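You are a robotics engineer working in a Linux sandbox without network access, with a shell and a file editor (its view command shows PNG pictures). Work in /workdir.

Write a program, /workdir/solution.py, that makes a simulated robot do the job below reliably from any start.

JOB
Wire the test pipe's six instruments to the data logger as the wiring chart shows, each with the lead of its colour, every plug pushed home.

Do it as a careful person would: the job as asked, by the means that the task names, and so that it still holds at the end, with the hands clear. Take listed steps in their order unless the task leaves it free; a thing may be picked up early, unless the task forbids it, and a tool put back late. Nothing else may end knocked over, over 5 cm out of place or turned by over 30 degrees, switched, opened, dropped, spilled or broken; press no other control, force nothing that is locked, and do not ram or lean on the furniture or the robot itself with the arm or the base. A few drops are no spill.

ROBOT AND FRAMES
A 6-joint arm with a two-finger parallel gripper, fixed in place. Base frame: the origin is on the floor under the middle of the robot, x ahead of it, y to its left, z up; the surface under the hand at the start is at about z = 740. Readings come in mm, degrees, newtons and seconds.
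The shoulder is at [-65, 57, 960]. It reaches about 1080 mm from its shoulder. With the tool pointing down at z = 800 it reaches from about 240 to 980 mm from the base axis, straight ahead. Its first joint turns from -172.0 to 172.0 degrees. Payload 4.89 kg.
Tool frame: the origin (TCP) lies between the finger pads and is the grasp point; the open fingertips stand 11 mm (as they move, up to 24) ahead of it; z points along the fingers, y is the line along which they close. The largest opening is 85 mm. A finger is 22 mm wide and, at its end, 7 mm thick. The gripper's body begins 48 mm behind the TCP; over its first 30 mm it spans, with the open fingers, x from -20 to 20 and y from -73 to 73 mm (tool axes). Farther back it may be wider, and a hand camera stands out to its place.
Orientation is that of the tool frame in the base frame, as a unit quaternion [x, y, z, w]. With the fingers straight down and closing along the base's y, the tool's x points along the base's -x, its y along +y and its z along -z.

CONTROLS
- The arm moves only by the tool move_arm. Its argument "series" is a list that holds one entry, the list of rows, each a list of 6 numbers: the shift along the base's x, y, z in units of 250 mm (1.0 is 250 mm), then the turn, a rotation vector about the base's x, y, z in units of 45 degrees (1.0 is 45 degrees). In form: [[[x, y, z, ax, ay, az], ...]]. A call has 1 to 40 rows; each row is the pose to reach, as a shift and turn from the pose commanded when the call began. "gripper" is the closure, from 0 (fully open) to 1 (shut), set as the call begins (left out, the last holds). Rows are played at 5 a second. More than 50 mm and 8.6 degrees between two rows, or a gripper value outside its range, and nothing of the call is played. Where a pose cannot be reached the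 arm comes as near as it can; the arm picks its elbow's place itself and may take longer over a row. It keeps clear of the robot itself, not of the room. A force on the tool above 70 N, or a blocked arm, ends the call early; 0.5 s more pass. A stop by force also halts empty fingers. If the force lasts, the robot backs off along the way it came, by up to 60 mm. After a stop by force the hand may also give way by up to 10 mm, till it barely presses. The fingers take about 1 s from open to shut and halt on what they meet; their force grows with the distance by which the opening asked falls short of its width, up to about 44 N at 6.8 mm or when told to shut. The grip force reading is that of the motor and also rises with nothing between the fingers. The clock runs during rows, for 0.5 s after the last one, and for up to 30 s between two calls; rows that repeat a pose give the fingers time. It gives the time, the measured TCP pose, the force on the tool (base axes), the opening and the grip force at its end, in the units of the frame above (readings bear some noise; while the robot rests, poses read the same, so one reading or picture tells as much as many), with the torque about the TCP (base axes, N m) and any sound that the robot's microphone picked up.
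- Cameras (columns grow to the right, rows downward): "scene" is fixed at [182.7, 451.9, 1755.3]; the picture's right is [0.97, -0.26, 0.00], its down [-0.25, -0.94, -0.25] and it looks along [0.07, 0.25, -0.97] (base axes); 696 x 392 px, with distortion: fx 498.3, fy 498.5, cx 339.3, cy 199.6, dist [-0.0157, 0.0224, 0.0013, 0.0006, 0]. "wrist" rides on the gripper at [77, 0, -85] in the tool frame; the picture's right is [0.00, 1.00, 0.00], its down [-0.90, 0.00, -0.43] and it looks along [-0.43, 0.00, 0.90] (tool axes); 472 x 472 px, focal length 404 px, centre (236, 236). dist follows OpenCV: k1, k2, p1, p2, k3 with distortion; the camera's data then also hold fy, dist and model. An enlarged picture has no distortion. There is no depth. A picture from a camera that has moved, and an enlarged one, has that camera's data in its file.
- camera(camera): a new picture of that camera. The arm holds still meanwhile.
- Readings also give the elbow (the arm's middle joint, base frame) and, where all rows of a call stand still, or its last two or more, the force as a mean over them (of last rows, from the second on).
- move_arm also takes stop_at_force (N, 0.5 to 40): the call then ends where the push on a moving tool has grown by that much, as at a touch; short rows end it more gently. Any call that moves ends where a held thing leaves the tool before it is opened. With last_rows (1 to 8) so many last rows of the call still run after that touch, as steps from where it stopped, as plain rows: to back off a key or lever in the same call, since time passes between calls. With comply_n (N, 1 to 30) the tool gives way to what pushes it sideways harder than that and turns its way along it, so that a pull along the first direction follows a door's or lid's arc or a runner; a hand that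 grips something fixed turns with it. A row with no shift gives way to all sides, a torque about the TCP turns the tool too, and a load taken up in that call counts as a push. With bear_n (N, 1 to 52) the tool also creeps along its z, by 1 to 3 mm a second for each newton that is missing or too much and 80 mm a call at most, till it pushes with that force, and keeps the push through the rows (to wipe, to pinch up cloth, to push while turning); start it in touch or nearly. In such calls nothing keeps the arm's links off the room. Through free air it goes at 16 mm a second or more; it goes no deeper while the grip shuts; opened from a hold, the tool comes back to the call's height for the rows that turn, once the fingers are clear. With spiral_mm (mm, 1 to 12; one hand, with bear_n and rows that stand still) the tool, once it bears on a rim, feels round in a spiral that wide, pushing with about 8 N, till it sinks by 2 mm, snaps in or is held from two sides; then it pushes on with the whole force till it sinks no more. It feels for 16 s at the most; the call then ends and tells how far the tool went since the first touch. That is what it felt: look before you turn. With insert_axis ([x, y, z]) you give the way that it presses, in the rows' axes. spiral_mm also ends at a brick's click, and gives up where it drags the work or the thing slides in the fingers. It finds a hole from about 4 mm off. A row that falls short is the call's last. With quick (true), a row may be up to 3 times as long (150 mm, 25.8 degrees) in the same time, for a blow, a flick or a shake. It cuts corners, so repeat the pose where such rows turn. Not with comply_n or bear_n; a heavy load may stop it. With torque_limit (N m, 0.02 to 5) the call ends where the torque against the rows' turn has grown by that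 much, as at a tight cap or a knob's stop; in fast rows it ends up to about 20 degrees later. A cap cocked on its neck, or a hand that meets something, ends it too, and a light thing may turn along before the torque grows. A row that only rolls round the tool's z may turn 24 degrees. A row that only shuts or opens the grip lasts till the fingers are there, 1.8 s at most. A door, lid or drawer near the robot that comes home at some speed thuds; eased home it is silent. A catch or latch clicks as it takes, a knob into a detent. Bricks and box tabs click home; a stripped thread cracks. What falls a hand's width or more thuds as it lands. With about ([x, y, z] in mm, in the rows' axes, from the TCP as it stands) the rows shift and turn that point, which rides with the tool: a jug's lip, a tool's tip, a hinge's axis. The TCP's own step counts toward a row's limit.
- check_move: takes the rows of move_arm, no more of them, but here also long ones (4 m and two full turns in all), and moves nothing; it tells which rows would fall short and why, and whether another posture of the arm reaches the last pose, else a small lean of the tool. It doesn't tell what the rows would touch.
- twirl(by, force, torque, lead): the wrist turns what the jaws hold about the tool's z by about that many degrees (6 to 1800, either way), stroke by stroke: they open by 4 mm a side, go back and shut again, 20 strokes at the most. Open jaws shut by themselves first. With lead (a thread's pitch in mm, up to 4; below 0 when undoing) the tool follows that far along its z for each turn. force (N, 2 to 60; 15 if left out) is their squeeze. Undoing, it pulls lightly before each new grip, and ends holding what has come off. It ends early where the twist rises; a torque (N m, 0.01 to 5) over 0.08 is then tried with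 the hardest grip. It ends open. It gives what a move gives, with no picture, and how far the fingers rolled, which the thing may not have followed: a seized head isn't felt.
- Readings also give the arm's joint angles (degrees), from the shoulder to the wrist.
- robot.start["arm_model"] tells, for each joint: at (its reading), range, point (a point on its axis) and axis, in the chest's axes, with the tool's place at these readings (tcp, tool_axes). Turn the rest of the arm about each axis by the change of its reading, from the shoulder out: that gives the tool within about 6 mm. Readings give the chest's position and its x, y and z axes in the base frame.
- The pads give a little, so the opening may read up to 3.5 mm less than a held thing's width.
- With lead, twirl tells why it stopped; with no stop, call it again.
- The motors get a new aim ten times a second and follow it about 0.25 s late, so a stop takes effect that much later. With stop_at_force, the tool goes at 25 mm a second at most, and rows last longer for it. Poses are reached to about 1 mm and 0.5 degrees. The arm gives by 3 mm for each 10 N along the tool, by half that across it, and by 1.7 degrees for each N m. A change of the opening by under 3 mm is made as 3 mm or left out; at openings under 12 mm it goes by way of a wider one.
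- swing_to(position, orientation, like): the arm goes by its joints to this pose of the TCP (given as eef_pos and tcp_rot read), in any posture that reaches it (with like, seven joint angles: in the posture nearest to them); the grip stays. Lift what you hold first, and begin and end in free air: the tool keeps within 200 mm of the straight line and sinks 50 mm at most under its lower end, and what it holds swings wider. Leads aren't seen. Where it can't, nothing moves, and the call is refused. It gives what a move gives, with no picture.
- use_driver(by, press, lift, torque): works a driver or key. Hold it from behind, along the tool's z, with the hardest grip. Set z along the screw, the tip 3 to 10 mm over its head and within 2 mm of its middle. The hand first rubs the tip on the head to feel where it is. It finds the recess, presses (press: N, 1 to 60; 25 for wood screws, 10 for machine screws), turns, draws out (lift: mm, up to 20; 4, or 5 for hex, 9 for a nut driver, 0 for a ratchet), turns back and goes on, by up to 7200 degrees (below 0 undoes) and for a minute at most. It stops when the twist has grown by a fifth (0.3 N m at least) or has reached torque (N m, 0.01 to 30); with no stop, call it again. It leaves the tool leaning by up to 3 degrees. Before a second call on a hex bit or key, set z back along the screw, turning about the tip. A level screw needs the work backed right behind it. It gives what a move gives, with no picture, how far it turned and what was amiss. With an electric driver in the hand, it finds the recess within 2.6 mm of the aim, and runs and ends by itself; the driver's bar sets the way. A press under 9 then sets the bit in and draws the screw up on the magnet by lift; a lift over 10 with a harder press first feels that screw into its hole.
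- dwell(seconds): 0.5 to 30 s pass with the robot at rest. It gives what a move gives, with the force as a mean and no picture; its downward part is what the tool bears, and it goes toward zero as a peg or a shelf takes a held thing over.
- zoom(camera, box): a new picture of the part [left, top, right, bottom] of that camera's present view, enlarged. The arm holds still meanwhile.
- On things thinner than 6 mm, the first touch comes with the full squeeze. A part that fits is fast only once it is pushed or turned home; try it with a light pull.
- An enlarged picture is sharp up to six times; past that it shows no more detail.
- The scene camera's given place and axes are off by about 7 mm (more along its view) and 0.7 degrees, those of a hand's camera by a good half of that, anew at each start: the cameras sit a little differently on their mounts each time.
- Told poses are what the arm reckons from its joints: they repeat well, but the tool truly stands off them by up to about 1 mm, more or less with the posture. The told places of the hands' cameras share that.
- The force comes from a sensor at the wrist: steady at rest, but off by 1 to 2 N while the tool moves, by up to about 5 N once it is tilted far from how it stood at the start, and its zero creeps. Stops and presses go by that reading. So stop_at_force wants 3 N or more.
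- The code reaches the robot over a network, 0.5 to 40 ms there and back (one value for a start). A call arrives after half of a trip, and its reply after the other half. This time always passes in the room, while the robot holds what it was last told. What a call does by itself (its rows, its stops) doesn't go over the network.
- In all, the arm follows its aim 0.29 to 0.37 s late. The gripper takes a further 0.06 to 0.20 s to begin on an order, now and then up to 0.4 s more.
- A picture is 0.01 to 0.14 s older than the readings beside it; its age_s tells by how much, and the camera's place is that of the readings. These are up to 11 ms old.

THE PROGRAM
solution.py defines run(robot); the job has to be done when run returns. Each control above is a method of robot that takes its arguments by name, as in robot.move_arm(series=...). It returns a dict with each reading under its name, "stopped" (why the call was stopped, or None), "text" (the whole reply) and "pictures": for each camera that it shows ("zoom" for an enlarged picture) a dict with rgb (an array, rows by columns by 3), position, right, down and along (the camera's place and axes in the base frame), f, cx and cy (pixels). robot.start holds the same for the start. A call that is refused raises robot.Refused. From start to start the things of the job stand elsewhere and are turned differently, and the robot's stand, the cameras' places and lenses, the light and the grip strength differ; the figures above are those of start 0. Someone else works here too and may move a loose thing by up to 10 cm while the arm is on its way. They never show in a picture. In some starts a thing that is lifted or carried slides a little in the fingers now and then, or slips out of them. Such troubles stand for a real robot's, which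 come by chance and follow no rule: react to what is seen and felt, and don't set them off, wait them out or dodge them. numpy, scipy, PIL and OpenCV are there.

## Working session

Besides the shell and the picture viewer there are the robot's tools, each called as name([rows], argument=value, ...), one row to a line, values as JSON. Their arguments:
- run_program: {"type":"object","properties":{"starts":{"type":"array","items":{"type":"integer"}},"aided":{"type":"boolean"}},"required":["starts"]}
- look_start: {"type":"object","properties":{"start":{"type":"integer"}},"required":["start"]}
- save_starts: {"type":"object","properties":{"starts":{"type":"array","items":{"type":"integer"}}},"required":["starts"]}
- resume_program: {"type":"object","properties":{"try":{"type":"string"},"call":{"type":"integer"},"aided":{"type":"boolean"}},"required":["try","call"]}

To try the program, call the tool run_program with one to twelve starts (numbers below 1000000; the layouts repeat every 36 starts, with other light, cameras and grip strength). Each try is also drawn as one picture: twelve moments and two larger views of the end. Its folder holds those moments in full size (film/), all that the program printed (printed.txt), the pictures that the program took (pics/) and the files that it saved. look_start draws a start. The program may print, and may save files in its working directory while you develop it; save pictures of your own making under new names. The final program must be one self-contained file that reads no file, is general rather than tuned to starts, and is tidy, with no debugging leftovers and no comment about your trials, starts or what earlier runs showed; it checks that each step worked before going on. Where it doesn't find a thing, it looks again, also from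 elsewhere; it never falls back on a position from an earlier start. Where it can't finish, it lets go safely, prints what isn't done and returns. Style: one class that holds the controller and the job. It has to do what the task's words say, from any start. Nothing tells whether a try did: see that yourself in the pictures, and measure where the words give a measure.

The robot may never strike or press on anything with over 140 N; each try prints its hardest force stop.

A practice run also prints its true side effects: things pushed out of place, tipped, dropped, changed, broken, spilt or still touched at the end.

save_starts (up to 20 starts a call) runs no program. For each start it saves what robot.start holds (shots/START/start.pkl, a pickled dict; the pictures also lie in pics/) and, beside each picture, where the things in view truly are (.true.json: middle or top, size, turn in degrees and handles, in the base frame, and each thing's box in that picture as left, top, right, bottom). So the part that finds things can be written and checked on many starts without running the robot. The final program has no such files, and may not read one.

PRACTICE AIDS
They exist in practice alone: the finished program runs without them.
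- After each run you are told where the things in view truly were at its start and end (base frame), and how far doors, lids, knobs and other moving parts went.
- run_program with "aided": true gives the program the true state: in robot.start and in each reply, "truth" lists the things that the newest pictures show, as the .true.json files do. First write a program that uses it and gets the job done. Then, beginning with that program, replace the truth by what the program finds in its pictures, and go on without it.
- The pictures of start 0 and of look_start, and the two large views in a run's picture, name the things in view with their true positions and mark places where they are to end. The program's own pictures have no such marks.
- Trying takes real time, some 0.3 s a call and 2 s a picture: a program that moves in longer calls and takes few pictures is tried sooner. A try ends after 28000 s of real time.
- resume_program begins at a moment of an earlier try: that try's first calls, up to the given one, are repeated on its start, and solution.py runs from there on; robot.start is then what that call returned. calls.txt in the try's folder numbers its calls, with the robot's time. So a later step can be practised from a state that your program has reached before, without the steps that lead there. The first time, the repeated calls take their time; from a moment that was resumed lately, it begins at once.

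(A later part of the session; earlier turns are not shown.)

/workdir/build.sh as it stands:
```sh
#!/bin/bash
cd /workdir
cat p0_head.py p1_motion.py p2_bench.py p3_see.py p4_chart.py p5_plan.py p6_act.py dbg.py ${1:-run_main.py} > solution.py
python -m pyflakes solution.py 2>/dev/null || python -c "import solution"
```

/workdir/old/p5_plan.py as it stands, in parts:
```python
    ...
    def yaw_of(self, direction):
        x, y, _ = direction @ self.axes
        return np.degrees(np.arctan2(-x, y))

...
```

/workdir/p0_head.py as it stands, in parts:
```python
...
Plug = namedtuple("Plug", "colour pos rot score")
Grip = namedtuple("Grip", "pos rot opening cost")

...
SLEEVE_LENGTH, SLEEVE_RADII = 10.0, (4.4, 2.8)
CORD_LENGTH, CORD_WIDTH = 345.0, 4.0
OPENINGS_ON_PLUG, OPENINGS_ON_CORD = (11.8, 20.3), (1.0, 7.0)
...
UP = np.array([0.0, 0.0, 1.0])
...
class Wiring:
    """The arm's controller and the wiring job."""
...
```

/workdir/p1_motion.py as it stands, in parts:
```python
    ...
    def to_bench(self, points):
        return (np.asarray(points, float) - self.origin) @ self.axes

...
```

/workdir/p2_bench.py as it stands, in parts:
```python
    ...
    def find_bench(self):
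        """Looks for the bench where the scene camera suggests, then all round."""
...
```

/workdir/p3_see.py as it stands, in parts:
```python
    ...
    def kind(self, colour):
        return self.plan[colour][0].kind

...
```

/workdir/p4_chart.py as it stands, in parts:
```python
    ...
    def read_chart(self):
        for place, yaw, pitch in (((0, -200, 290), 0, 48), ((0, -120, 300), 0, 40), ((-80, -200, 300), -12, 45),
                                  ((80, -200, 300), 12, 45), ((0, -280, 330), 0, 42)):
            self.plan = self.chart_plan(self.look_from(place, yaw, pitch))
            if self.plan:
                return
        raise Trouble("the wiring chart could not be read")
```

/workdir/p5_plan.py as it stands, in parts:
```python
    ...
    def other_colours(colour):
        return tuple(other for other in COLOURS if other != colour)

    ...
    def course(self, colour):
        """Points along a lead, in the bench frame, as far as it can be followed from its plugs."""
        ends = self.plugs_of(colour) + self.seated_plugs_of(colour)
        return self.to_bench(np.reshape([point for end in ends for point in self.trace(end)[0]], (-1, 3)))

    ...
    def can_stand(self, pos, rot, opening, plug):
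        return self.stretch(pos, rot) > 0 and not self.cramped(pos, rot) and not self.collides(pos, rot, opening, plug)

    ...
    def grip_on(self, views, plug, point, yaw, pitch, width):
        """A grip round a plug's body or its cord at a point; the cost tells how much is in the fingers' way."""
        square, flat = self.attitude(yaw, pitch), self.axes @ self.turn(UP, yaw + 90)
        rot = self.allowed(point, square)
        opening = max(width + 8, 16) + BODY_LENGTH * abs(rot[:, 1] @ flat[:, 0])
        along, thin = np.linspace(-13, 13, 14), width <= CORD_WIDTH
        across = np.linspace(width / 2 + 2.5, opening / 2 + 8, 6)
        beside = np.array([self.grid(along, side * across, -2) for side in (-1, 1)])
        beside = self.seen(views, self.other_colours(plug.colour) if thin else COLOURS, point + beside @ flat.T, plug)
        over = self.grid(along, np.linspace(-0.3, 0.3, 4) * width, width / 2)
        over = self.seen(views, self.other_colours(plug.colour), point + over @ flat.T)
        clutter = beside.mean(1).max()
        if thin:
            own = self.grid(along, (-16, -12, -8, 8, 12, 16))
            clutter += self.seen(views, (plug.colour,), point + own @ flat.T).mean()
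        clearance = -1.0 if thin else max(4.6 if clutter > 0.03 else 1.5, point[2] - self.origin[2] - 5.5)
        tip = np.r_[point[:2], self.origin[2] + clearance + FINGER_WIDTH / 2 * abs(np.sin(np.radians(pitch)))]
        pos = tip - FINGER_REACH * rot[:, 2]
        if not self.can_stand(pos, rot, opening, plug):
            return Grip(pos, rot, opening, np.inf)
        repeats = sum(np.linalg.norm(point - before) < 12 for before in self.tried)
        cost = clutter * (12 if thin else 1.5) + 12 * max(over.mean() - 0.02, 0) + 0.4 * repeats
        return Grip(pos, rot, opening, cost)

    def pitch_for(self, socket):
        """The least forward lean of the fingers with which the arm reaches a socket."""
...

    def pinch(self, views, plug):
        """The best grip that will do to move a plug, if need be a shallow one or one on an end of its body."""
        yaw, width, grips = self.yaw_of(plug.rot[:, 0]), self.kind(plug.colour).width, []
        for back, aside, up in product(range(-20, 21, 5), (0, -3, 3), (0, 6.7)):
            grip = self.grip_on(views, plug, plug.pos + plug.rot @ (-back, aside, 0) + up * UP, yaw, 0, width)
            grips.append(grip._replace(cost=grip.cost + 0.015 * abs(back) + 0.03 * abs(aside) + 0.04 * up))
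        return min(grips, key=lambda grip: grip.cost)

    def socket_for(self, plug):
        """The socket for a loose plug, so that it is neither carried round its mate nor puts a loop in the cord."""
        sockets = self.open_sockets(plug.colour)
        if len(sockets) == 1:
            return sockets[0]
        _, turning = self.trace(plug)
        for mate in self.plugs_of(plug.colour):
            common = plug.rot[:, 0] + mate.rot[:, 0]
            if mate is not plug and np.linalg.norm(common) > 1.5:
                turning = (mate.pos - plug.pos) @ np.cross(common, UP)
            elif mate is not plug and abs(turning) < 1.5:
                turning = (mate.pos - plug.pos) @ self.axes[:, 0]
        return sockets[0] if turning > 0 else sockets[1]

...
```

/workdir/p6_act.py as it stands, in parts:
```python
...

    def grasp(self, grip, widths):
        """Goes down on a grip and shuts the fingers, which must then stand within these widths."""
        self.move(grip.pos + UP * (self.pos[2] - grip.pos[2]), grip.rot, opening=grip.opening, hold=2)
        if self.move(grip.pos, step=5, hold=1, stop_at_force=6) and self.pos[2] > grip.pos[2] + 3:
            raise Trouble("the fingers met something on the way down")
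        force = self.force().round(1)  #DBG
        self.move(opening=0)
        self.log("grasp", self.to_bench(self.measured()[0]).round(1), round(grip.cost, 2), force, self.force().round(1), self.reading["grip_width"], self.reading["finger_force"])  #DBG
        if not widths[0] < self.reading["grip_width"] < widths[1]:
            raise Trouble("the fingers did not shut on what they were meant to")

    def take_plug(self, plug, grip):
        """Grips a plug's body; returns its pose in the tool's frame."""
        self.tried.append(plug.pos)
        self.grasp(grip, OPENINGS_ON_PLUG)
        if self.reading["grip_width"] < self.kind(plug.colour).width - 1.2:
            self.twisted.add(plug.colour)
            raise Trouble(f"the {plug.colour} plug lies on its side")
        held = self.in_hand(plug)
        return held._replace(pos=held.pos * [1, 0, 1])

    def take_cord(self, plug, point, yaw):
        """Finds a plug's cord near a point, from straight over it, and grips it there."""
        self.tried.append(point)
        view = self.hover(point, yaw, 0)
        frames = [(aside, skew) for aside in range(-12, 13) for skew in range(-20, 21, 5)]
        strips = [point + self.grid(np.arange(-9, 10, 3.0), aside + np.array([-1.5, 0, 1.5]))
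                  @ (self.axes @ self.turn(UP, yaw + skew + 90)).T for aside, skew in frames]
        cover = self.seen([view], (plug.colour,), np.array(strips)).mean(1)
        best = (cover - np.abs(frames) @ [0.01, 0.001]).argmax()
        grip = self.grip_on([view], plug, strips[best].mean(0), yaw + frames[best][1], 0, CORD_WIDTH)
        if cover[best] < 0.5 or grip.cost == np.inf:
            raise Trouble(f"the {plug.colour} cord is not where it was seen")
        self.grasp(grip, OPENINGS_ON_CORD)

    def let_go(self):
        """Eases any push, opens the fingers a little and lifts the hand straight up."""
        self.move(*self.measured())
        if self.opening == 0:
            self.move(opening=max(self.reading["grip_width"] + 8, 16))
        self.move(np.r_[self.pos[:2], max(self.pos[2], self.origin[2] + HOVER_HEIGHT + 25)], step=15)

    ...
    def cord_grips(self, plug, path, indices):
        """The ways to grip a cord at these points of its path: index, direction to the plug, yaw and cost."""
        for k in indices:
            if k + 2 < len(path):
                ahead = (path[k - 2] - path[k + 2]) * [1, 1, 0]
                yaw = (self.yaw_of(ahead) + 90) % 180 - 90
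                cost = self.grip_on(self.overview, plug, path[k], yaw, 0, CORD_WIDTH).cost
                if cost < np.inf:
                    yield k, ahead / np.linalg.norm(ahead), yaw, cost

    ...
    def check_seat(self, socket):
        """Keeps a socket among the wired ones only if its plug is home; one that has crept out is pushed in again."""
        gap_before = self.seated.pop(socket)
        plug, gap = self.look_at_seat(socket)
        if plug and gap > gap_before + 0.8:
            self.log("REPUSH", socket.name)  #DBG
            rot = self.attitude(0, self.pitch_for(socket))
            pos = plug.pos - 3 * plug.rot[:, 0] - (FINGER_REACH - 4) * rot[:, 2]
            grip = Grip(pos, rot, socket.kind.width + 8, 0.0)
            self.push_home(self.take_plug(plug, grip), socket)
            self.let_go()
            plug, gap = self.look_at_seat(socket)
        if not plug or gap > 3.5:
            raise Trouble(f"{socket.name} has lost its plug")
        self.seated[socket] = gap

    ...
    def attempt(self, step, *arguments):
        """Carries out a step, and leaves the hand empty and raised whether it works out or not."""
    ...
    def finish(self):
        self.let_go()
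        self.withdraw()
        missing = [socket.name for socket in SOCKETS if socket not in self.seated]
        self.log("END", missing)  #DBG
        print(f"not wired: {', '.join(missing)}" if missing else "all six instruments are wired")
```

View /workdir/tmp/a.png

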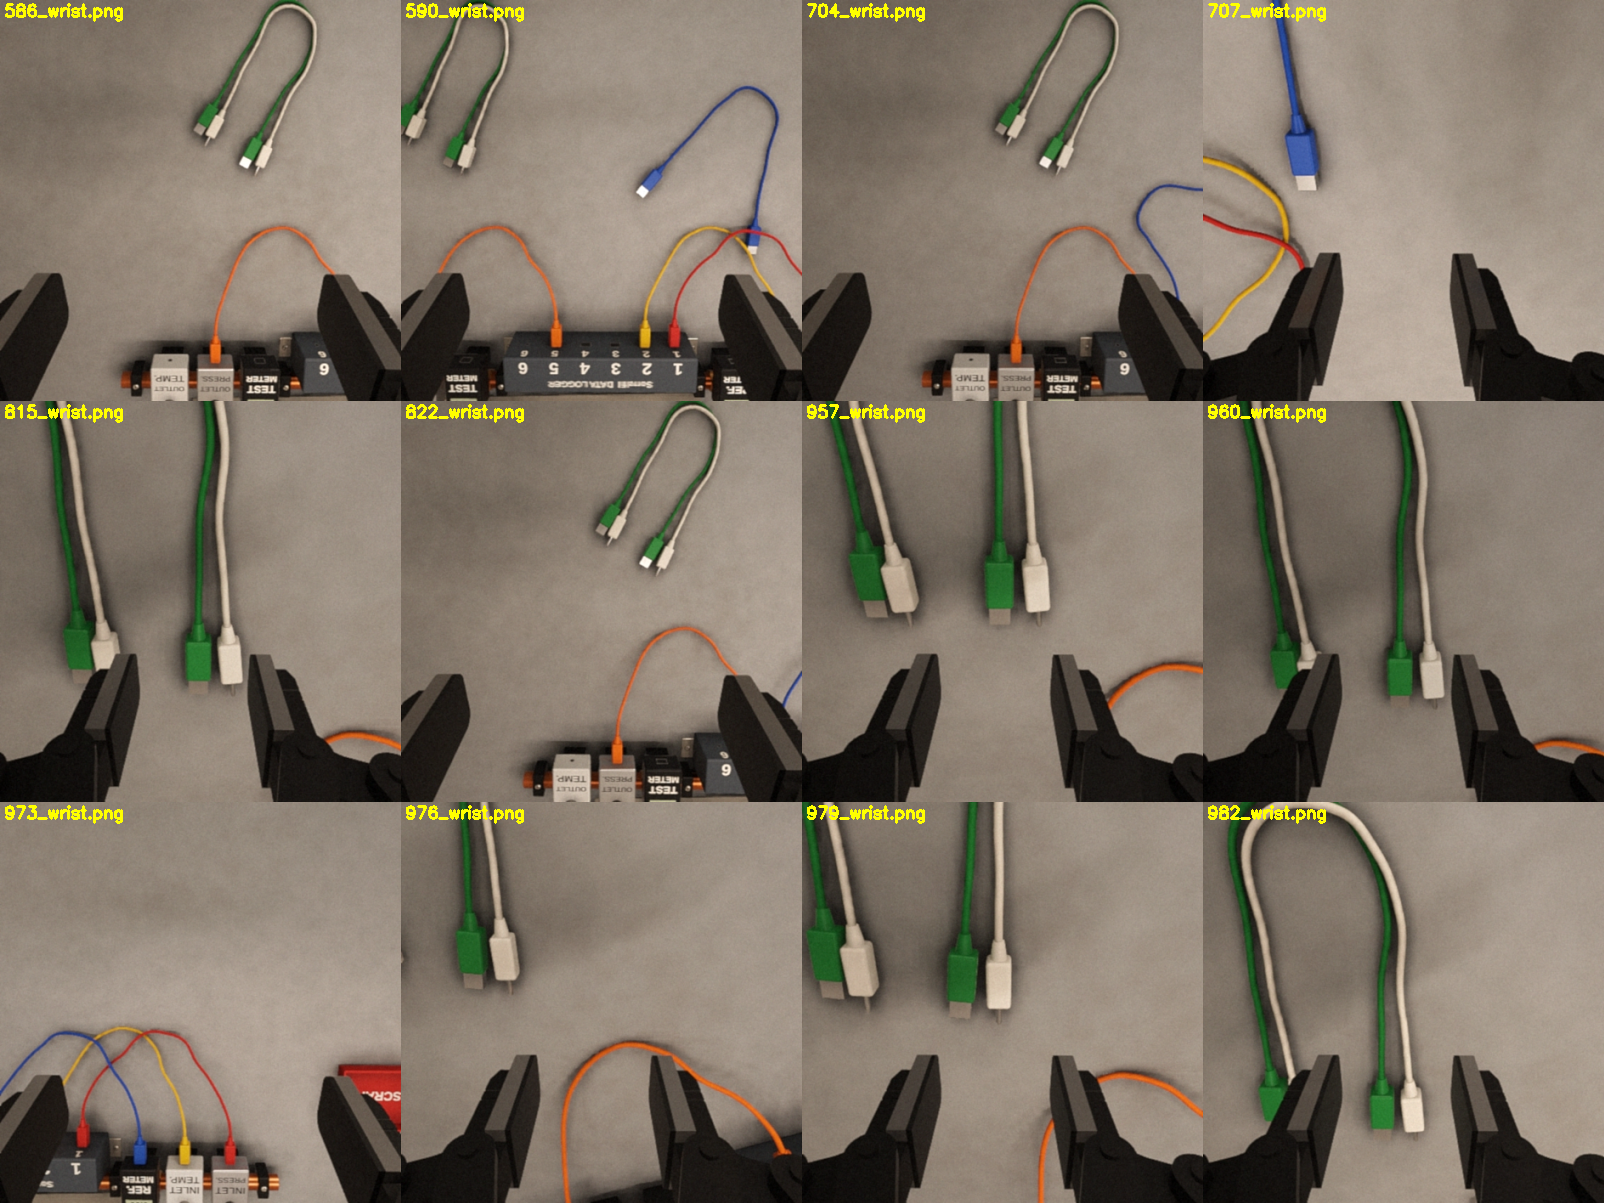

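```bash
cd /workdir && python - <<'E'
s=open('p0_head.py').read()
s=s.replace('namedtuple("Grip", "pos rot opening cost")','namedtuple("Grip", "pos rot opening shut cost")')
open('p0_head.py','w').write(s)

s=open('p5_plan.py').read()
s=s.replace('''        if not self.can_stand(pos, rot, opening, plug):
            return Grip(pos, rot, opening, np.inf)
        repeats = sum(np.linalg.norm(point - before) < 12 for before in self.tried)
        cost = clutter * (12 if thin else 1.5) + 12 * max(over.mean() - 0.02, 0) + 0.4 * repeats
        return Grip(pos, rot, opening, cost)
''','''        repeats = sum(np.linalg.norm(point - before) < 12 for before in self.tried)
        cost = clutter * (12 if thin else 1.5) + 12 * max(over.mean() - 0.02, 0) + 0.4 * repeats
        shut = OPENINGS_ON_CORD if width < OPENINGS_ON_PLUG[0] else OPENINGS_ON_PLUG
        return Grip(pos, rot, opening, shut, cost if self.can_stand(pos, rot, opening, plug) else np.inf)
''')
a=s.index('    def pinch(self'); b=s.index('    def socket_for(self')
s=s[:a]+'''    def pinch(self, views, plug):
        """The best grip that will do to move a plug: if need be a shallow one, on an end of its body, or on the
        cord just behind its sleeve, where that still stands clear of the table."""
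        spots = [(back, up, self.kind(plug.colour).width) for back in range(-20, 21, 5) for up in (0, 6.7)]
        spots += [(back, 0, 2 * SLEEVE_RADII[1]) for back in (37, 43, 49)]
        yaw, grips = self.yaw_of(plug.rot[:, 0]), []
        for (back, up, width), aside in product(spots, (0, -3, 3)):
            grip = self.grip_on(views, plug, plug.pos + plug.rot @ (-back, aside, 0) + up * UP, yaw, 0, width)
            grips.append(grip._replace(cost=grip.cost + 0.015 * abs(back) + 0.03 * abs(aside) + 0.04 * up))
        return min(grips, key=lambda grip: grip.cost)

'''+s[b:]
open('p5_plan.py','w').write(s)

s=open('p6_act.py').read()
s=s.replace('''    def grasp(self, grip, widths):
        """Goes down on a grip and shuts the fingers, which must then stand within these widths."""''','''    def grasp(self, grip):
        """Goes down on a grip and shuts the fingers, which must then stand as far apart as it expects."""''')
s=s.replace('if not widths[0] < self.reading["grip_width"] < widths[1]:','if not grip.shut[0] < self.reading["grip_width"] < grip.shut[1]:')
s=s.replace('self.grasp(grip, OPENINGS_ON_PLUG)','self.grasp(grip)').replace('self.grasp(grip, OPENINGS_ON_CORD)','self.grasp(grip)')
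s=s.replace('''"""Grips a plug's body; returns its pose in the tool's frame."""''','''"""Grips a plug; returns its pose in the tool's frame."""''')
s=s.replace('''        if self.reading["grip_width"] < self.kind(plug.colour).width - 1.2:''','''        if OPENINGS_ON_PLUG[0] < self.reading["grip_width"] < self.kind(plug.colour).width - 1.2:''')
s=s.replace('Grip(pos, rot, socket.kind.width + 8, 0.0)','Grip(pos, rot, socket.kind.width + 8, OPENINGS_ON_PLUG, 0.0)')
s=s.replace('''direction to the plug, yaw and cost."""
        for k in indices:''','''direction to the plug, yaw and cost."""
        others = np.concatenate([self.course(other) for other in self.other_colours(plug.colour)])
        shared = (cdist(self.to_bench(path)[:, :2], others[:, :2]) < 10).any(1)
        for k in indices:''')
s=s.replace("cost = self.grip_on(self.overview, plug, path[k], yaw, 0, CORD_WIDTH).cost\n","cost = self.grip_on(self.overview, plug, path[k], yaw, 0, CORD_WIDTH).cost + 2 * shared[k]\n")
s=s.replace("self.opening = self.reading","self.opening = self.reading")
open('p6_act.py','w').write(s)
E
grep -n "opening=self.reading" p6_act.py; cat run_resume.py callof.sh; cat > run_late.py <<'E'


def run(robot):
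    w = Wiring(robot)
    w.let_go(); w.find_bench(); w.read_chart()
    for c in ("red", "yellow", "blue", "orange"):
        for s in w.plan[c]: w.seated[s] = 1.4
    for c in w.plan: w.drawings[c] = 1
    for _ in range(8):
        if len(w.seated) < 12: w.attempt(w.wire_next)
    w.finish()
E
./build.sh run_late.py; sed -n '926,929p' runs/040_start207/calls.txt
```

```text
220:        self.move(opening=self.reading["grip_width"] + 10)


def run(robot):
    import pickle
    run, n, rounds = open("/workdir/resume.txt").read().split()
    v = pickle.load(open(f"/workdir/runs/{run}/views/{int(n):03d}.pkl", "rb"))
    w = Wiring(robot)
    w.origin, w.axes, w.mount = v["bench"]
    K = SOCKETS
    w.plan = {'red': (K[0], K[3]), 'yellow': (K[1], K[4]), 'blue': (K[2], K[6]), 'green': (K[5], K[9]), 'orange': (K[7], K[10]), 'white': (K[8], K[11])}
    w.gains, w.seated = v["state"][0], {K[i]: c for i, c in v["state"][1]}
    w.opening = robot.start["grip_width"]
    for _ in range(int(rounds)):
        if len(w.seated) < len(SOCKETS) and "pop" not in w.sounds:
            w.attempt(w.wire_next)
        elif w.check_seats():
            break
    w.survey()
    print(len(w.seated))
#!/bin/bash
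grep -E "camera|zoom" /workdir/runs/$1/calls.txt | sed -n "$2p"
926 1386.2 s move_arm
927 1387.5 s move_arm
928 1390.2 s swing_to
929 1391.2 s dwell
```

```bash
cd /workdir && ls && cat run_late.py && wc -l p*.py && cat build.sh final.sh
```

```text
base.py
build.sh
callof.sh
crop.py
dbg.py
ends.py
final.sh
mont.py
old
p0_head.py
p1_motion.py
p2_bench.py
p3_see.py
p4_chart.py
p5_plan.py
p6_act.py
pics
resume.txt
run_collect.py
run_first.py
run_late.py
run_main.py
run_probe.py
run_resume.py
run_slide.py
runs
shots
show.py
solution.py
start0
summ.py
t_bright.py
t_census.py
t_chart.py
t_chart2.py
t_col.py
t_exp.py
t_f.py
t_first.py
t_g122.py
t_gauge.py
t_gauge2.py
t_held.py
t_hook.py
t_hook2.py
t_hue.py
t_lead.py
t_mate.py
t_mount.py
t_near.py
t_order.py
t_plan.py
t_plug.py
t_rig.py
t_rig2.py
t_seat.py
t_shape.py
t_st.py
tmp
top.py
util.py


def run(robot):
    w = Wiring(robot)
    w.let_go(); w.find_bench(); w.read_chart()
    for c in ("red", "yellow", "blue", "orange"):
        for s in w.plan[c]: w.seated[s] = 1.4
    for c in w.plan: w.drawings[c] = 1
    for _ in range(8):
        if len(w.seated) < 12: w.attempt(w.wire_next)
    w.finish()
  102 p0_head.py
  221 p1_motion.py
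  168 p2_bench.py
  198 p3_see.py
   48 p4_chart.py
  268 p5_plan.py
  478 p6_act.py
 1483 total
#!/bin/bash
cd /workdir
cat p0_head.py p1_motion.py p2_bench.py p3_see.py p4_chart.py p5_plan.py p6_act.py dbg.py ${1:-run_main.py} > solution.py
python -m pyflakes solution.py 2>/dev/null || python -c "import solution"
#!/bin/bash
cd /workdir
cat p0_head.py p1_motion.py p2_bench.py p3_see.py p4_chart.py p5_plan.py p6_act.py run_main.py | grep -v '#DBG' > ${1:-solution.py}
python - ${1:-solution.py} <<'PY'
import ast,sys,re
src=open(sys.argv[1]).read(); tree=ast.parse(src)
print('lines',src.count('\n'),'long',[i+1 for i,l in enumerate(src.split('\n')) if len(l)>120], 'blank runs',len(re.findall(r'\n\n\n    ',src)))
for fn in ast.walk(tree):
    if isinstance(fn,ast.FunctionDef):
        st={n.id for n in ast.walk(fn) if isinstance(n,ast.Name) and isinstance(n.ctx,ast.Store)}|{a.arg for a in fn.args.args}
        ld={n.id for n in ast.walk(fn) if isinstance(n,ast.Name) and isinstance(n.ctx,ast.Load)}
        if st-ld-{'_'}: print('unused in',fn.name,st-ld-{'_'})
        if len(re.findall(r'\b'+fn.name+r'\b',src))<2: print('never used',fn.name)
for name in set(re.findall(r'\b[A-Z][A-Z_]{2,}\b',src)):
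    if len(re.findall(r'\b'+name+r'\b',src))<2 and ('.'+name) not in src: print('const',name)
PY
```

```bash
cd /workdir && cat p0_head.py p5_plan.py
```

```text
"""Wires the test pipe's six instruments to the data logger, as the wiring chart shows.

Lengths are in mm, angles in degrees, forces in N. The bench frame has its origin on the table under the middle of
the logger's socket face: x to the right along the pipe, y into the sockets, z up. A plug's frame has its origin in
the middle of its body: x toward the pin, y across, z up.
"""
from collections import Counter, namedtuple
from itertools import permutations, product

import cv2
import numpy as np
from scipy import ndimage
from scipy.optimize import isotonic_regression, least_squares, linear_sum_assignment
from scipy.spatial.distance import cdist
from scipy.spatial.transform import Rotation

Kind = namedtuple("Kind", "width pin hole round")
Socket = namedtuple("Socket", "name place kind light")
Plug = namedtuple("Plug", "colour pos rot score")
Grip = namedtuple("Grip", "pos rot opening shut cost")

BARREL = Kind(width=13.0, pin=9.5, hole=(3.2, 3.2), round=True)
JACK = Kind(width=13.0, pin=14.0, hole=(2.2, 2.2), round=True)
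USB = Kind(width=15.0, pin=13.0, hole=(6.4, 4.4), round=False)

SOCKETS = (
    Socket("inlet pressure", (-300, 16, 48.8), BARREL, True),
    Socket("inlet temperature", (-240, 16, 48.8), JACK, True),
    Socket("reference meter", (-180, 16, 48.8), USB, False),
    Socket("port 1", (-100, 0, 35.8), BARREL, False),
    Socket("port 2", (-60, 0, 35.8), JACK, False),
    Socket("port 3", (-20, 0, 35.8), USB, False),
    Socket("port 4", (20, 0, 35.8), USB, False),
    Socket("port 5", (60, 0, 35.8), BARREL, False),
    Socket("port 6", (100, 0, 35.8), JACK, False),
    Socket("test meter", (180, 16, 48.8), USB, False),
    Socket("outlet pressure", (240, 16, 48.8), BARREL, True),
    Socket("outlet temperature", (300, 16, 48.8), JACK, True),
)
INSTRUMENTS, PORTS = SOCKETS[:3] + SOCKETS[9:], SOCKETS[3:9]
HUES = {"red": 359, "orange": 24, "yellow": 47, "green": 135, "blue": 224}
COLOURS = (*HUES, "white")

# The bench and the leads.
TABLE_Z, LOGGER_WIDTH = 740.0, 250.0
BODY_LENGTH, BODY_HEIGHT, BODY_ROUNDING = 28.0, 13.0, 2.0
SLEEVE_LENGTH, SLEEVE_RADII = 10.0, (4.4, 2.8)
CORD_LENGTH, CORD_WIDTH = 345.0, 4.0
OPENINGS_ON_PLUG, OPENINGS_ON_CORD = (11.8, 20.3), (1.0, 7.0)

# The hand and the arm. The pairs of tuples are tables: a finger's thickness by the distance from its tip, and the
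# steepest rise of the upper arm by the first joint's angle.
FULL_OPENING, FINGER_REACH, FINGER_WIDTH = 85.0, 24.4, 22.0
FINGER_THICKNESS = (0, 7, 14, 70), (9, 13, 14, 59)
UPPER_ARM, FOREARM, WRIST_LINK, WRIST_ASIDE, WRIST_BEHIND_TCP = 425.0, 392.0, 100.0, 133.0, 242.0
LEAST_SPAN, GREATEST_SPAN, WRIST_ROLL = 165.0, 795.0, 166.0
STEEPEST_RISE = (60, 140), (105, 73)

# The way of working. Wired leads hang out as far as WIRED_LEADS_END; the others wait in a row behind that line.
CARRY_HEIGHT, HOVER_HEIGHT = 62.0, 78.0
SEATING_PUSH, HARDEST_PUSH = 17.0, 30.0
WIRED_LEADS_END, SPARE_LEADS_END, SPARE_LEADS_SIDE, LEAD_SPACING, SPREAD = -188.0, -411.0, 320.0, 115.0, 130.0
ROUNDS, SETBACKS_IN_A_ROW = 70, 12

# The steps in which a socket's face and a cord are searched.
GRAIN, CORD_STEP = 0.2, 6.0

# Fitting a plug to its outline: how far it may be off (shift, then turn), and how far its colour may bleed.
LYING_FLAT, LYING_ANYHOW = (4, 4, 0.05, 0.1, 0.1, 10), (4, 4, 4, 8, 8, 10)
HELD_AS_TAKEN, HELD_ANYHOW = (1.5, 0.5, 0.2, 0.3, 0.3, 1), (4, 0.5, 3, 0.3, 12, 1)
IN_SOCKET = (4, 1, 0.3, 0.5, 1, 3)
BLEED = 0.4
HELD_PLUG_BOX = (126, 200, 346, 420)

UP = np.array([0.0, 0.0, 1.0])


class Trouble(Exception):
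    """A step did not work out."""


class Wiring:
    """The arm's controller and the wiring job."""

    def __init__(self, robot):
        self.robot = robot
        self.reading = robot.start
        self.pos, self.rot = self.measured()
        self.opening = FULL_OPENING
        self.sounds = ""
        self.arm_base = np.add(robot.start["chest position"], robot.start["arm_model"]["point"][0])
        self.mount = np.zeros(6)
        self.origin, self.axes = np.array([0.0, 0.0, TABLE_Z]), np.eye(3)
        self.gains = np.ones(3, np.float32)
        self.plan = {}
        self.seated = {}
        self.loose = []
        self.overview, self.traces = [], {}
        self.setbacks, self.drawings, self.unhookings = Counter(), Counter(), Counter()
        self.failures = 0
        self.tried = []
        self.twisted = set()

    # ---------------------------------------------------------------- surveying the table

    def open_sockets(self, colour):
        return [socket for socket in self.plan[colour] if socket not in self.seated]

    def plugs_of(self, colour):
        return [plug for plug in self.loose if plug.colour == colour]

    def seated_plugs_of(self, colour):
        return [self.seated_plug(socket) for socket in self.plan[colour] if socket in self.seated]

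    def other_plugs(self, plug):
        every = self.loose + [self.seated_plug(socket) for socket in self.seated]
        return [other for other in every if other.colour != plug.colour or not self.overlap(plug, other)]

    @staticmethod
    def overlap(plug, other):
        along, across, up = np.abs((other.pos - plug.pos) @ plug.rot)
        return along < 24 and across < 9 and up < 20

    @staticmethod
    def other_colours(colour):
        return tuple(other for other in COLOURS if other != colour)

    def loose_plugs(self, views, colour):
        wanted, found, kept = len(self.open_sockets(colour)), [], []
        for view in views if wanted else []:
            for plug in self.find_plugs(view, colour):
                fit = self.fit_plug([view], plug, LYING_FLAT)
                found.append(fit._replace(score=(plug.score + fit.score) / 2))
        for plug in sorted(found, key=lambda plug: -plug.score):
            if plug.score > 0.6 and not any(self.overlap(plug, other) for other in kept):
                kept.append(plug)
        return kept[:wanted]

    def survey(self):
        """Looks over the table, farther afield where a plug is missing, and notes the loose plugs."""
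        side = 1 if self.to_bench(self.pos)[0] < 0 else -1
        self.overview, self.traces = [], {}
        for places in (((-260, -223), (0, -223), (260, -223)), ((390, -110), (130, -110), (-130, -110), (-390, -110))):
            self.overview += [self.look_from((side * x, y, 368), 0, -15) for x, y in places]
            self.loose = [plug for colour in self.plan for plug in self.loose_plugs(self.overview, colour)]
            if len(self.loose) + len(self.seated) == len(SOCKETS):
                break

    def seen(self, views, colours, points, without=None):
        """How surely each point shows one of these colours, taken from the view that looks most steeply on it."""
        shape = np.shape(points)[:-1]
        points = np.reshape(points, (1, -1, 3))
        values, slants = [], []
        for view in views:
            key = (colours, None if without is None else without.pos.tobytes())
            if key not in view:
                image = np.max([self.colours(view)[colour] for colour in colours], 0)
                if without is not None:
                    image[self.plug_mask(view, without, 1.5)] = 0
                view[key] = np.where(self.unhidden(view) > 0, image, np.nan).astype(np.float32)
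            values.append(self.sample(view, view[key], points)[0])
            ray = points[0] - view["pos"]
            slants.append(np.where(np.isnan(values[-1]), np.inf, np.hypot(*ray[:, :2].T) / np.abs(ray[:, 2])))
        return np.nan_to_num(np.take_along_axis(np.array(values), np.argmin(slants, 0)[None], 0)).reshape(shape)

    def trace(self, plug):
        """Follows the lead from the middle of a plug; returns points along it, and how far it turns to the left."""
        if plug.pos.tobytes() in self.traces:
            return self.traces[plug.pos.tobytes()]
        point = plug.pos - plug.rot[:, 0] * (BODY_LENGTH / 2 + SLEEVE_LENGTH)
        heading, floor = np.arctan2(-plug.rot[1, 0], -plug.rot[0, 0]), self.origin[2] + CORD_WIDTH / 2
        kink, bend = (a.reshape(-1, 1) for a in np.meshgrid(np.linspace(-0.5, 0.5, 11), np.linspace(-0.06, 0.06, 9)))
        points, headings, ahead = [point], [heading], np.arange(1, 13) * CORD_STEP / 3
        shown = 1
        while len(points) * CORD_STEP < CORD_LENGTH and len(points) < shown + 20:
            angles = heading + kink + bend * ahead
            arcs = point + np.cumsum(CORD_STEP / 3 * np.stack([np.cos(angles), np.sin(angles), 0 * angles], -1), 1)
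            sag = np.exp(-(((len(points) - 1) * CORD_STEP + ahead) / 70) ** 2)
            arcs[..., 2] = floor + (points[0][2] - floor) * sag
            own = self.seen(self.overview, (plug.colour,), arcs)
            scores = np.maximum(own, 0.5 * self.seen(self.overview, self.other_colours(plug.colour), arcs)).mean(1)
            best = (scores - 0.25 * np.abs(kink[:, 0]) - 1.5 * np.abs(bend[:, 0])).argmax()
            if scores[best] < 0.15:
                break
            point, heading = arcs[best, 2], angles[best, 2]
            points.append(point)
            headings.append(heading)
            shown = len(points) if own[best, :3].mean() > 0.4 else shown
        body = [plug.pos - k * CORD_STEP * plug.rot[:, 0] for k in range(4)]
        self.traces[plug.pos.tobytes()] = np.array(body + points[:shown]), headings[shown - 1] - headings[0]
        return self.traces[plug.pos.tobytes()]

    def course(self, colour):
        """Points along a lead, in the bench frame, as far as it can be followed from its plugs."""
        ends = self.plugs_of(colour) + self.seated_plugs_of(colour)
        return self.to_bench(np.reshape([point for end in ends for point in self.trace(end)[0]], (-1, 3)))

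    def on_top(self, others, colour, points):
        """At points of a lead: from 1 where one of the others is seen on top to -1 where the lead itself is."""
        return self.seen(self.overview, others, points) - self.seen(self.overview, (colour,), points)

    def lying_on(self, colour):
        """The leads that lie on this one, and how much they weigh: about 1 for each crossing, more near a plug."""
        weights = Counter()
        for plug, other in product(self.plugs_of(colour), self.other_colours(colour)):
            path = self.trace(plug)[0][:34]
            near = (cdist(self.to_bench(path[1:])[:, :2], self.course(other)[:, :2]) < 2 * CORD_STEP).any(1)
            covered = (self.on_top((other,), colour, np.linspace(path[:-1], path[1:], 5)) > 0.3).sum(0) > 1
            for spot, in ndimage.find_objects(ndimage.label(near & covered)[0]):
                weights[other] += 2 - spot.start / 20
        return weights

    def hindrance(self, colour):
        """What speaks against starting on this lead: those that lie on it, and those that it would come to lie on."""
        left, right = (socket.place[0] for socket in self.plan[colour])
        courses = [self.course(other).T for other in self.other_colours(colour) if self.open_sockets(other)]
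        covered = sum(((left < x) & (x < right) & (y > WIRED_LEADS_END)).any() for x, y, _ in courses)
        return covered + sum(self.lying_on(colour).values())

    def hook(self):
        """Where two loose leads cross once over and once under: the plug that can be lifted across to part them,
        the other lead's colour and the crossing that stays. None if there is no such plug."""
        paths = {colour: [np.concatenate(np.linspace(path[:-1], path[1:], 4, endpoint=False, axis=1))
                          for path, _ in map(self.trace, self.plugs_of(colour))]
                 for colour in self.plan if len(self.plugs_of(colour)) == 2}
        options, half = [], int(CORD_LENGTH / 2 / (CORD_STEP / 4))
        for upper, lower in permutations(paths, 2):
            if self.unhookings[frozenset((upper, lower))] >= 2 or set(self.lying_on(upper)) != {lower}:
                continue
            for path in paths[lower]:
                meets = [cdist(path[:, :2], other[:, :2]) < CORD_WIDTH / 2 for other in paths[upper]]
                spots = [spot for spot, in ndimage.find_objects(ndimage.label(np.hstack(meets).any(1))[0])]
                over = self.on_top((upper,), lower, path)
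                if len(spots) < 2 or over[spots[0]].mean() < 0.2 or over[spots[1]].mean() > -0.2:
                    continue
                for plug, cord, meet in zip(self.plugs_of(upper), paths[upper], meets):
                    for along in np.flatnonzero(meet[spots[0]].any(0)[:half])[:1]:
                        if (self.on_top(self.other_colours(upper), upper, cord[:along + 1]) > 0.3).sum() < 2:
                            options.append((spots[0].start + along, len(options), plug, lower, path[spots[1]].mean(0)))
        return min(options)[2:] if options else None

    def crowding(self, plug, place, ahead):
        """How bad a spot this is for the plug to lie on, pointing this way."""
        frame = np.array([ahead, np.cross(UP, ahead), UP]).T
        patch = self.grid(np.arange(-24, 33, 3.0), np.arange(-24, 25, 3.0)) @ frame.T
        patch += np.r_[place[:2], self.origin[2] + 3]
        x, y, _ = self.to_bench(place)
        astray = max(y + 75, 0) / 25 + max(-300 - y, 0) / 25 + max(abs(x) - 340, 0) / 25
        neighbours = sum(max(40 - np.linalg.norm(other.pos - place), 0) / 25 for other in self.other_plugs(plug))
        return (8 * self.seen(self.overview, self.other_colours(plug.colour), patch).mean() + astray + neighbours
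                + max(abs(self.yaw_of(ahead)) - 90, 0) / 200)

    def slack(self, colour, point, length):
        """How much of this length of cord is to spare between a point and the lead's seated plug, if it has one."""
        ends = [self.to_base(socket.place) - self.axes[:, 1] * (BODY_LENGTH + SLEEVE_LENGTH)
                for socket in self.plan[colour] if socket in self.seated]
        return min([length - np.linalg.norm(end - point) for end in ends], default=np.inf)

    # ---------------------------------------------------------------- choosing what to take, and how

    def collides(self, pos, rot, opening, plug):
        """Whether the hand, coming down to this pose, would meet the rig or a plug other than this one."""
        hand = [(x * (12.5 if up < 36 else 22), side * (opening / 2 + share * np.interp(up, *FINGER_THICKNESS)),
                 FINGER_REACH - up)
                for x, side, share, up in product(np.linspace(-1, 1, 5), (-1, 1), (-0.1, 0.5, 1), range(0, 72, 7))]
        camera = [(x, y, z) for x in (35, 60, 85, 105) for y in (-25, 25) for z in (-65, -115)]
        points = pos + np.array(hand + camera) @ rot.T
        x, y, z = self.to_bench(points).T
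        hit = (np.abs(x) < 345) & (y > np.where(np.abs(x) < 146, -1, 15)) & (z < 76)
        for other in self.other_plugs(plug):
            along, across, up = ((points - other.pos) @ other.rot).T
            kind = self.kind(other.colour)
            radius = np.where(np.abs(along) < BODY_LENGTH / 2 + 0.5, kind.width / 2, max(kind.hole[0], 3.5))
            hit |= (along > -26) & (along < BODY_LENGTH / 2 + kind.pin) & (np.abs(across) < radius) & (up < 8)
        return hit.any()

    def can_stand(self, pos, rot, opening, plug):
        return self.stretch(pos, rot) > 0 and not self.cramped(pos, rot) and not self.collides(pos, rot, opening, plug)

    def covering(self, views, plug):
        """The share of a plug's top that other leads lie on."""
        top = self.grid(np.linspace(-13, 13, 14), np.linspace(-4, 4, 4), BODY_HEIGHT / 2)
        return self.seen(views, self.other_colours(plug.colour), plug.pos + top @ plug.rot.T).mean()

    def grip_on(self, views, plug, point, yaw, pitch, width):
        """A grip round a plug's body or its cord at a point; the cost tells how much is in the fingers' way."""
        square, flat = self.attitude(yaw, pitch), self.axes @ self.turn(UP, yaw + 90)
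        rot = self.allowed(point, square)
        opening = max(width + 8, 16) + BODY_LENGTH * abs(rot[:, 1] @ flat[:, 0])
        along, thin = np.linspace(-13, 13, 14), width <= CORD_WIDTH
        across = np.linspace(width / 2 + 2.5, opening / 2 + 8, 6)
        beside = np.array([self.grid(along, side * across, -2) for side in (-1, 1)])
        beside = self.seen(views, self.other_colours(plug.colour) if thin else COLOURS, point + beside @ flat.T, plug)
        over = self.grid(along, np.linspace(-0.3, 0.3, 4) * width, width / 2)
        over = self.seen(views, self.other_colours(plug.colour), point + over @ flat.T)
        clutter = beside.mean(1).max()
        if thin:
            own = self.grid(along, (-16, -12, -8, 8, 12, 16))
            clutter += self.seen(views, (plug.colour,), point + own @ flat.T).mean()
        clearance = -1.0 if thin else max(4.6 if clutter > 0.03 else 1.5, point[2] - self.origin[2] - 5.5)
        tip = np.r_[point[:2], self.origin[2] + clearance + FINGER_WIDTH / 2 * abs(np.sin(np.radians(pitch)))]
        pos = tip - FINGER_REACH * rot[:, 2]
        repeats = sum(np.linalg.norm(point - before) < 12 for before in self.tried)
        cost = clutter * (12 if thin else 1.5) + 12 * max(over.mean() - 0.02, 0) + 0.4 * repeats
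        shut = OPENINGS_ON_CORD if width < OPENINGS_ON_PLUG[0] else OPENINGS_ON_PLUG
        return Grip(pos, rot, opening, shut, cost if self.can_stand(pos, rot, opening, plug) else np.inf)

    def pitch_for(self, socket):
        """The least forward lean of the fingers with which the arm reaches a socket."""
        for pitch in range(6, 26, 2):
            rot = self.attitude(0, pitch)
            if self.stretch(self.to_base(socket.place) - 20 * rot[:, 2], rot) > 0:
                break
        return pitch

    def plugging_grip(self, views, plug, socket):
        """The best grip from which the plug can go straight into the socket."""
        least, yaw, width = self.pitch_for(socket), self.yaw_of(plug.rot[:, 0]), self.kind(plug.colour).width
        tilt = np.degrees(np.arcsin(plug.rot[2, 0]))
        grips = []
        for extra, back, aside in product((0, 6, 12), (1.5, 4.5, 7.5), (0, -2.3, 2.3)):
            pitch = np.clip(least + extra + tilt, -5, 28)
            grip = self.grip_on(views, plug, plug.pos + plug.rot @ (-back, aside, 0), yaw, pitch, width)
            grips.append(grip._replace(cost=grip.cost + 0.01 * (back + extra) + 0.05 * abs(aside) + (abs(tilt) > 14)))
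        return min(grips, key=lambda grip: grip.cost)

    def pinch(self, views, plug):
        """The best grip that will do to move a plug: if need be a shallow one, on an end of its body, or on the
        cord just behind its sleeve, where that still stands clear of the table."""
        spots = [(back, up, self.kind(plug.colour).width) for back in range(-20, 21, 5) for up in (0, 6.7)]
        spots += [(back, 0, 2 * SLEEVE_RADII[1]) for back in (37, 43, 49)]
        yaw, grips = self.yaw_of(plug.rot[:, 0]), []
        for (back, up, width), aside in product(spots, (0, -3, 3)):
            grip = self.grip_on(views, plug, plug.pos + plug.rot @ (-back, aside, 0) + up * UP, yaw, 0, width)
            grips.append(grip._replace(cost=grip.cost + 0.015 * abs(back) + 0.03 * abs(aside) + 0.04 * up))
        return min(grips, key=lambda grip: grip.cost)

    def socket_for(self, plug):
        """The socket for a loose plug, so that it is neither carried round its mate nor puts a loop in the cord."""
        sockets = self.open_sockets(plug.colour)
        if len(sockets) == 1:
            return sockets[0]
        _, turning = self.trace(plug)
        for mate in self.plugs_of(plug.colour):
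            common = plug.rot[:, 0] + mate.rot[:, 0]
            if mate is not plug and np.linalg.norm(common) > 1.5:
                turning = (mate.pos - plug.pos) @ np.cross(common, UP)
            elif mate is not plug and abs(turning) < 1.5:
                turning = (mate.pos - plug.pos) @ self.axes[:, 0]
        return sockets[0] if turning > 0 else sockets[1]

    def choose(self):
        """The next colour, plug and socket: a started lead first, then one that lies on top and will cover no plug.

        A lead's first plug is the one whose way to its socket spreads the lead out instead of folding it over.
        """
        options = []
        for colour, (_, right) in self.plan.items():
            plugs, wanted = self.plugs_of(colour), self.open_sockets(colour)
            order = 0.7 * self.setbacks[colour] + (4 + 1.5 * self.hindrance(colour) if len(wanted) == 2 else 0)
            if wanted and not plugs:
                options.append((order + 2.5, len(options), colour, None, wanted[0]))
            for plug in plugs:
                socket = self.socket_for(plug)
                spread = min([(socket.place[0] - self.to_bench(mate.pos)[0]) * (1 if socket is right else -1)
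                              for mate in plugs if mate is not plug] + [SPREAD])
                cost = min(self.plugging_grip(self.overview, plug, socket).cost, 1.0) + 3 * max(0.85 - plug.score, 0)
                options.append((order + cost + min(1 - spread / SPREAD, 2), len(options), colour, plug, socket))
        self.log("options", " ".join(f"{p.colour[0]}({self.to_bench(p.pos)[0]:.0f},{self.to_bench(p.pos)[1]:.0f},{self.yaw_of(p.rot[:,0]):.0f}|{p.score:.2f})>{s.place[0]}:{c:.2f}" if p else f"{k}?:{c:.2f}" for c, _, k, p, s in sorted(options)))  #DBG
        return min(options)[2:]
```

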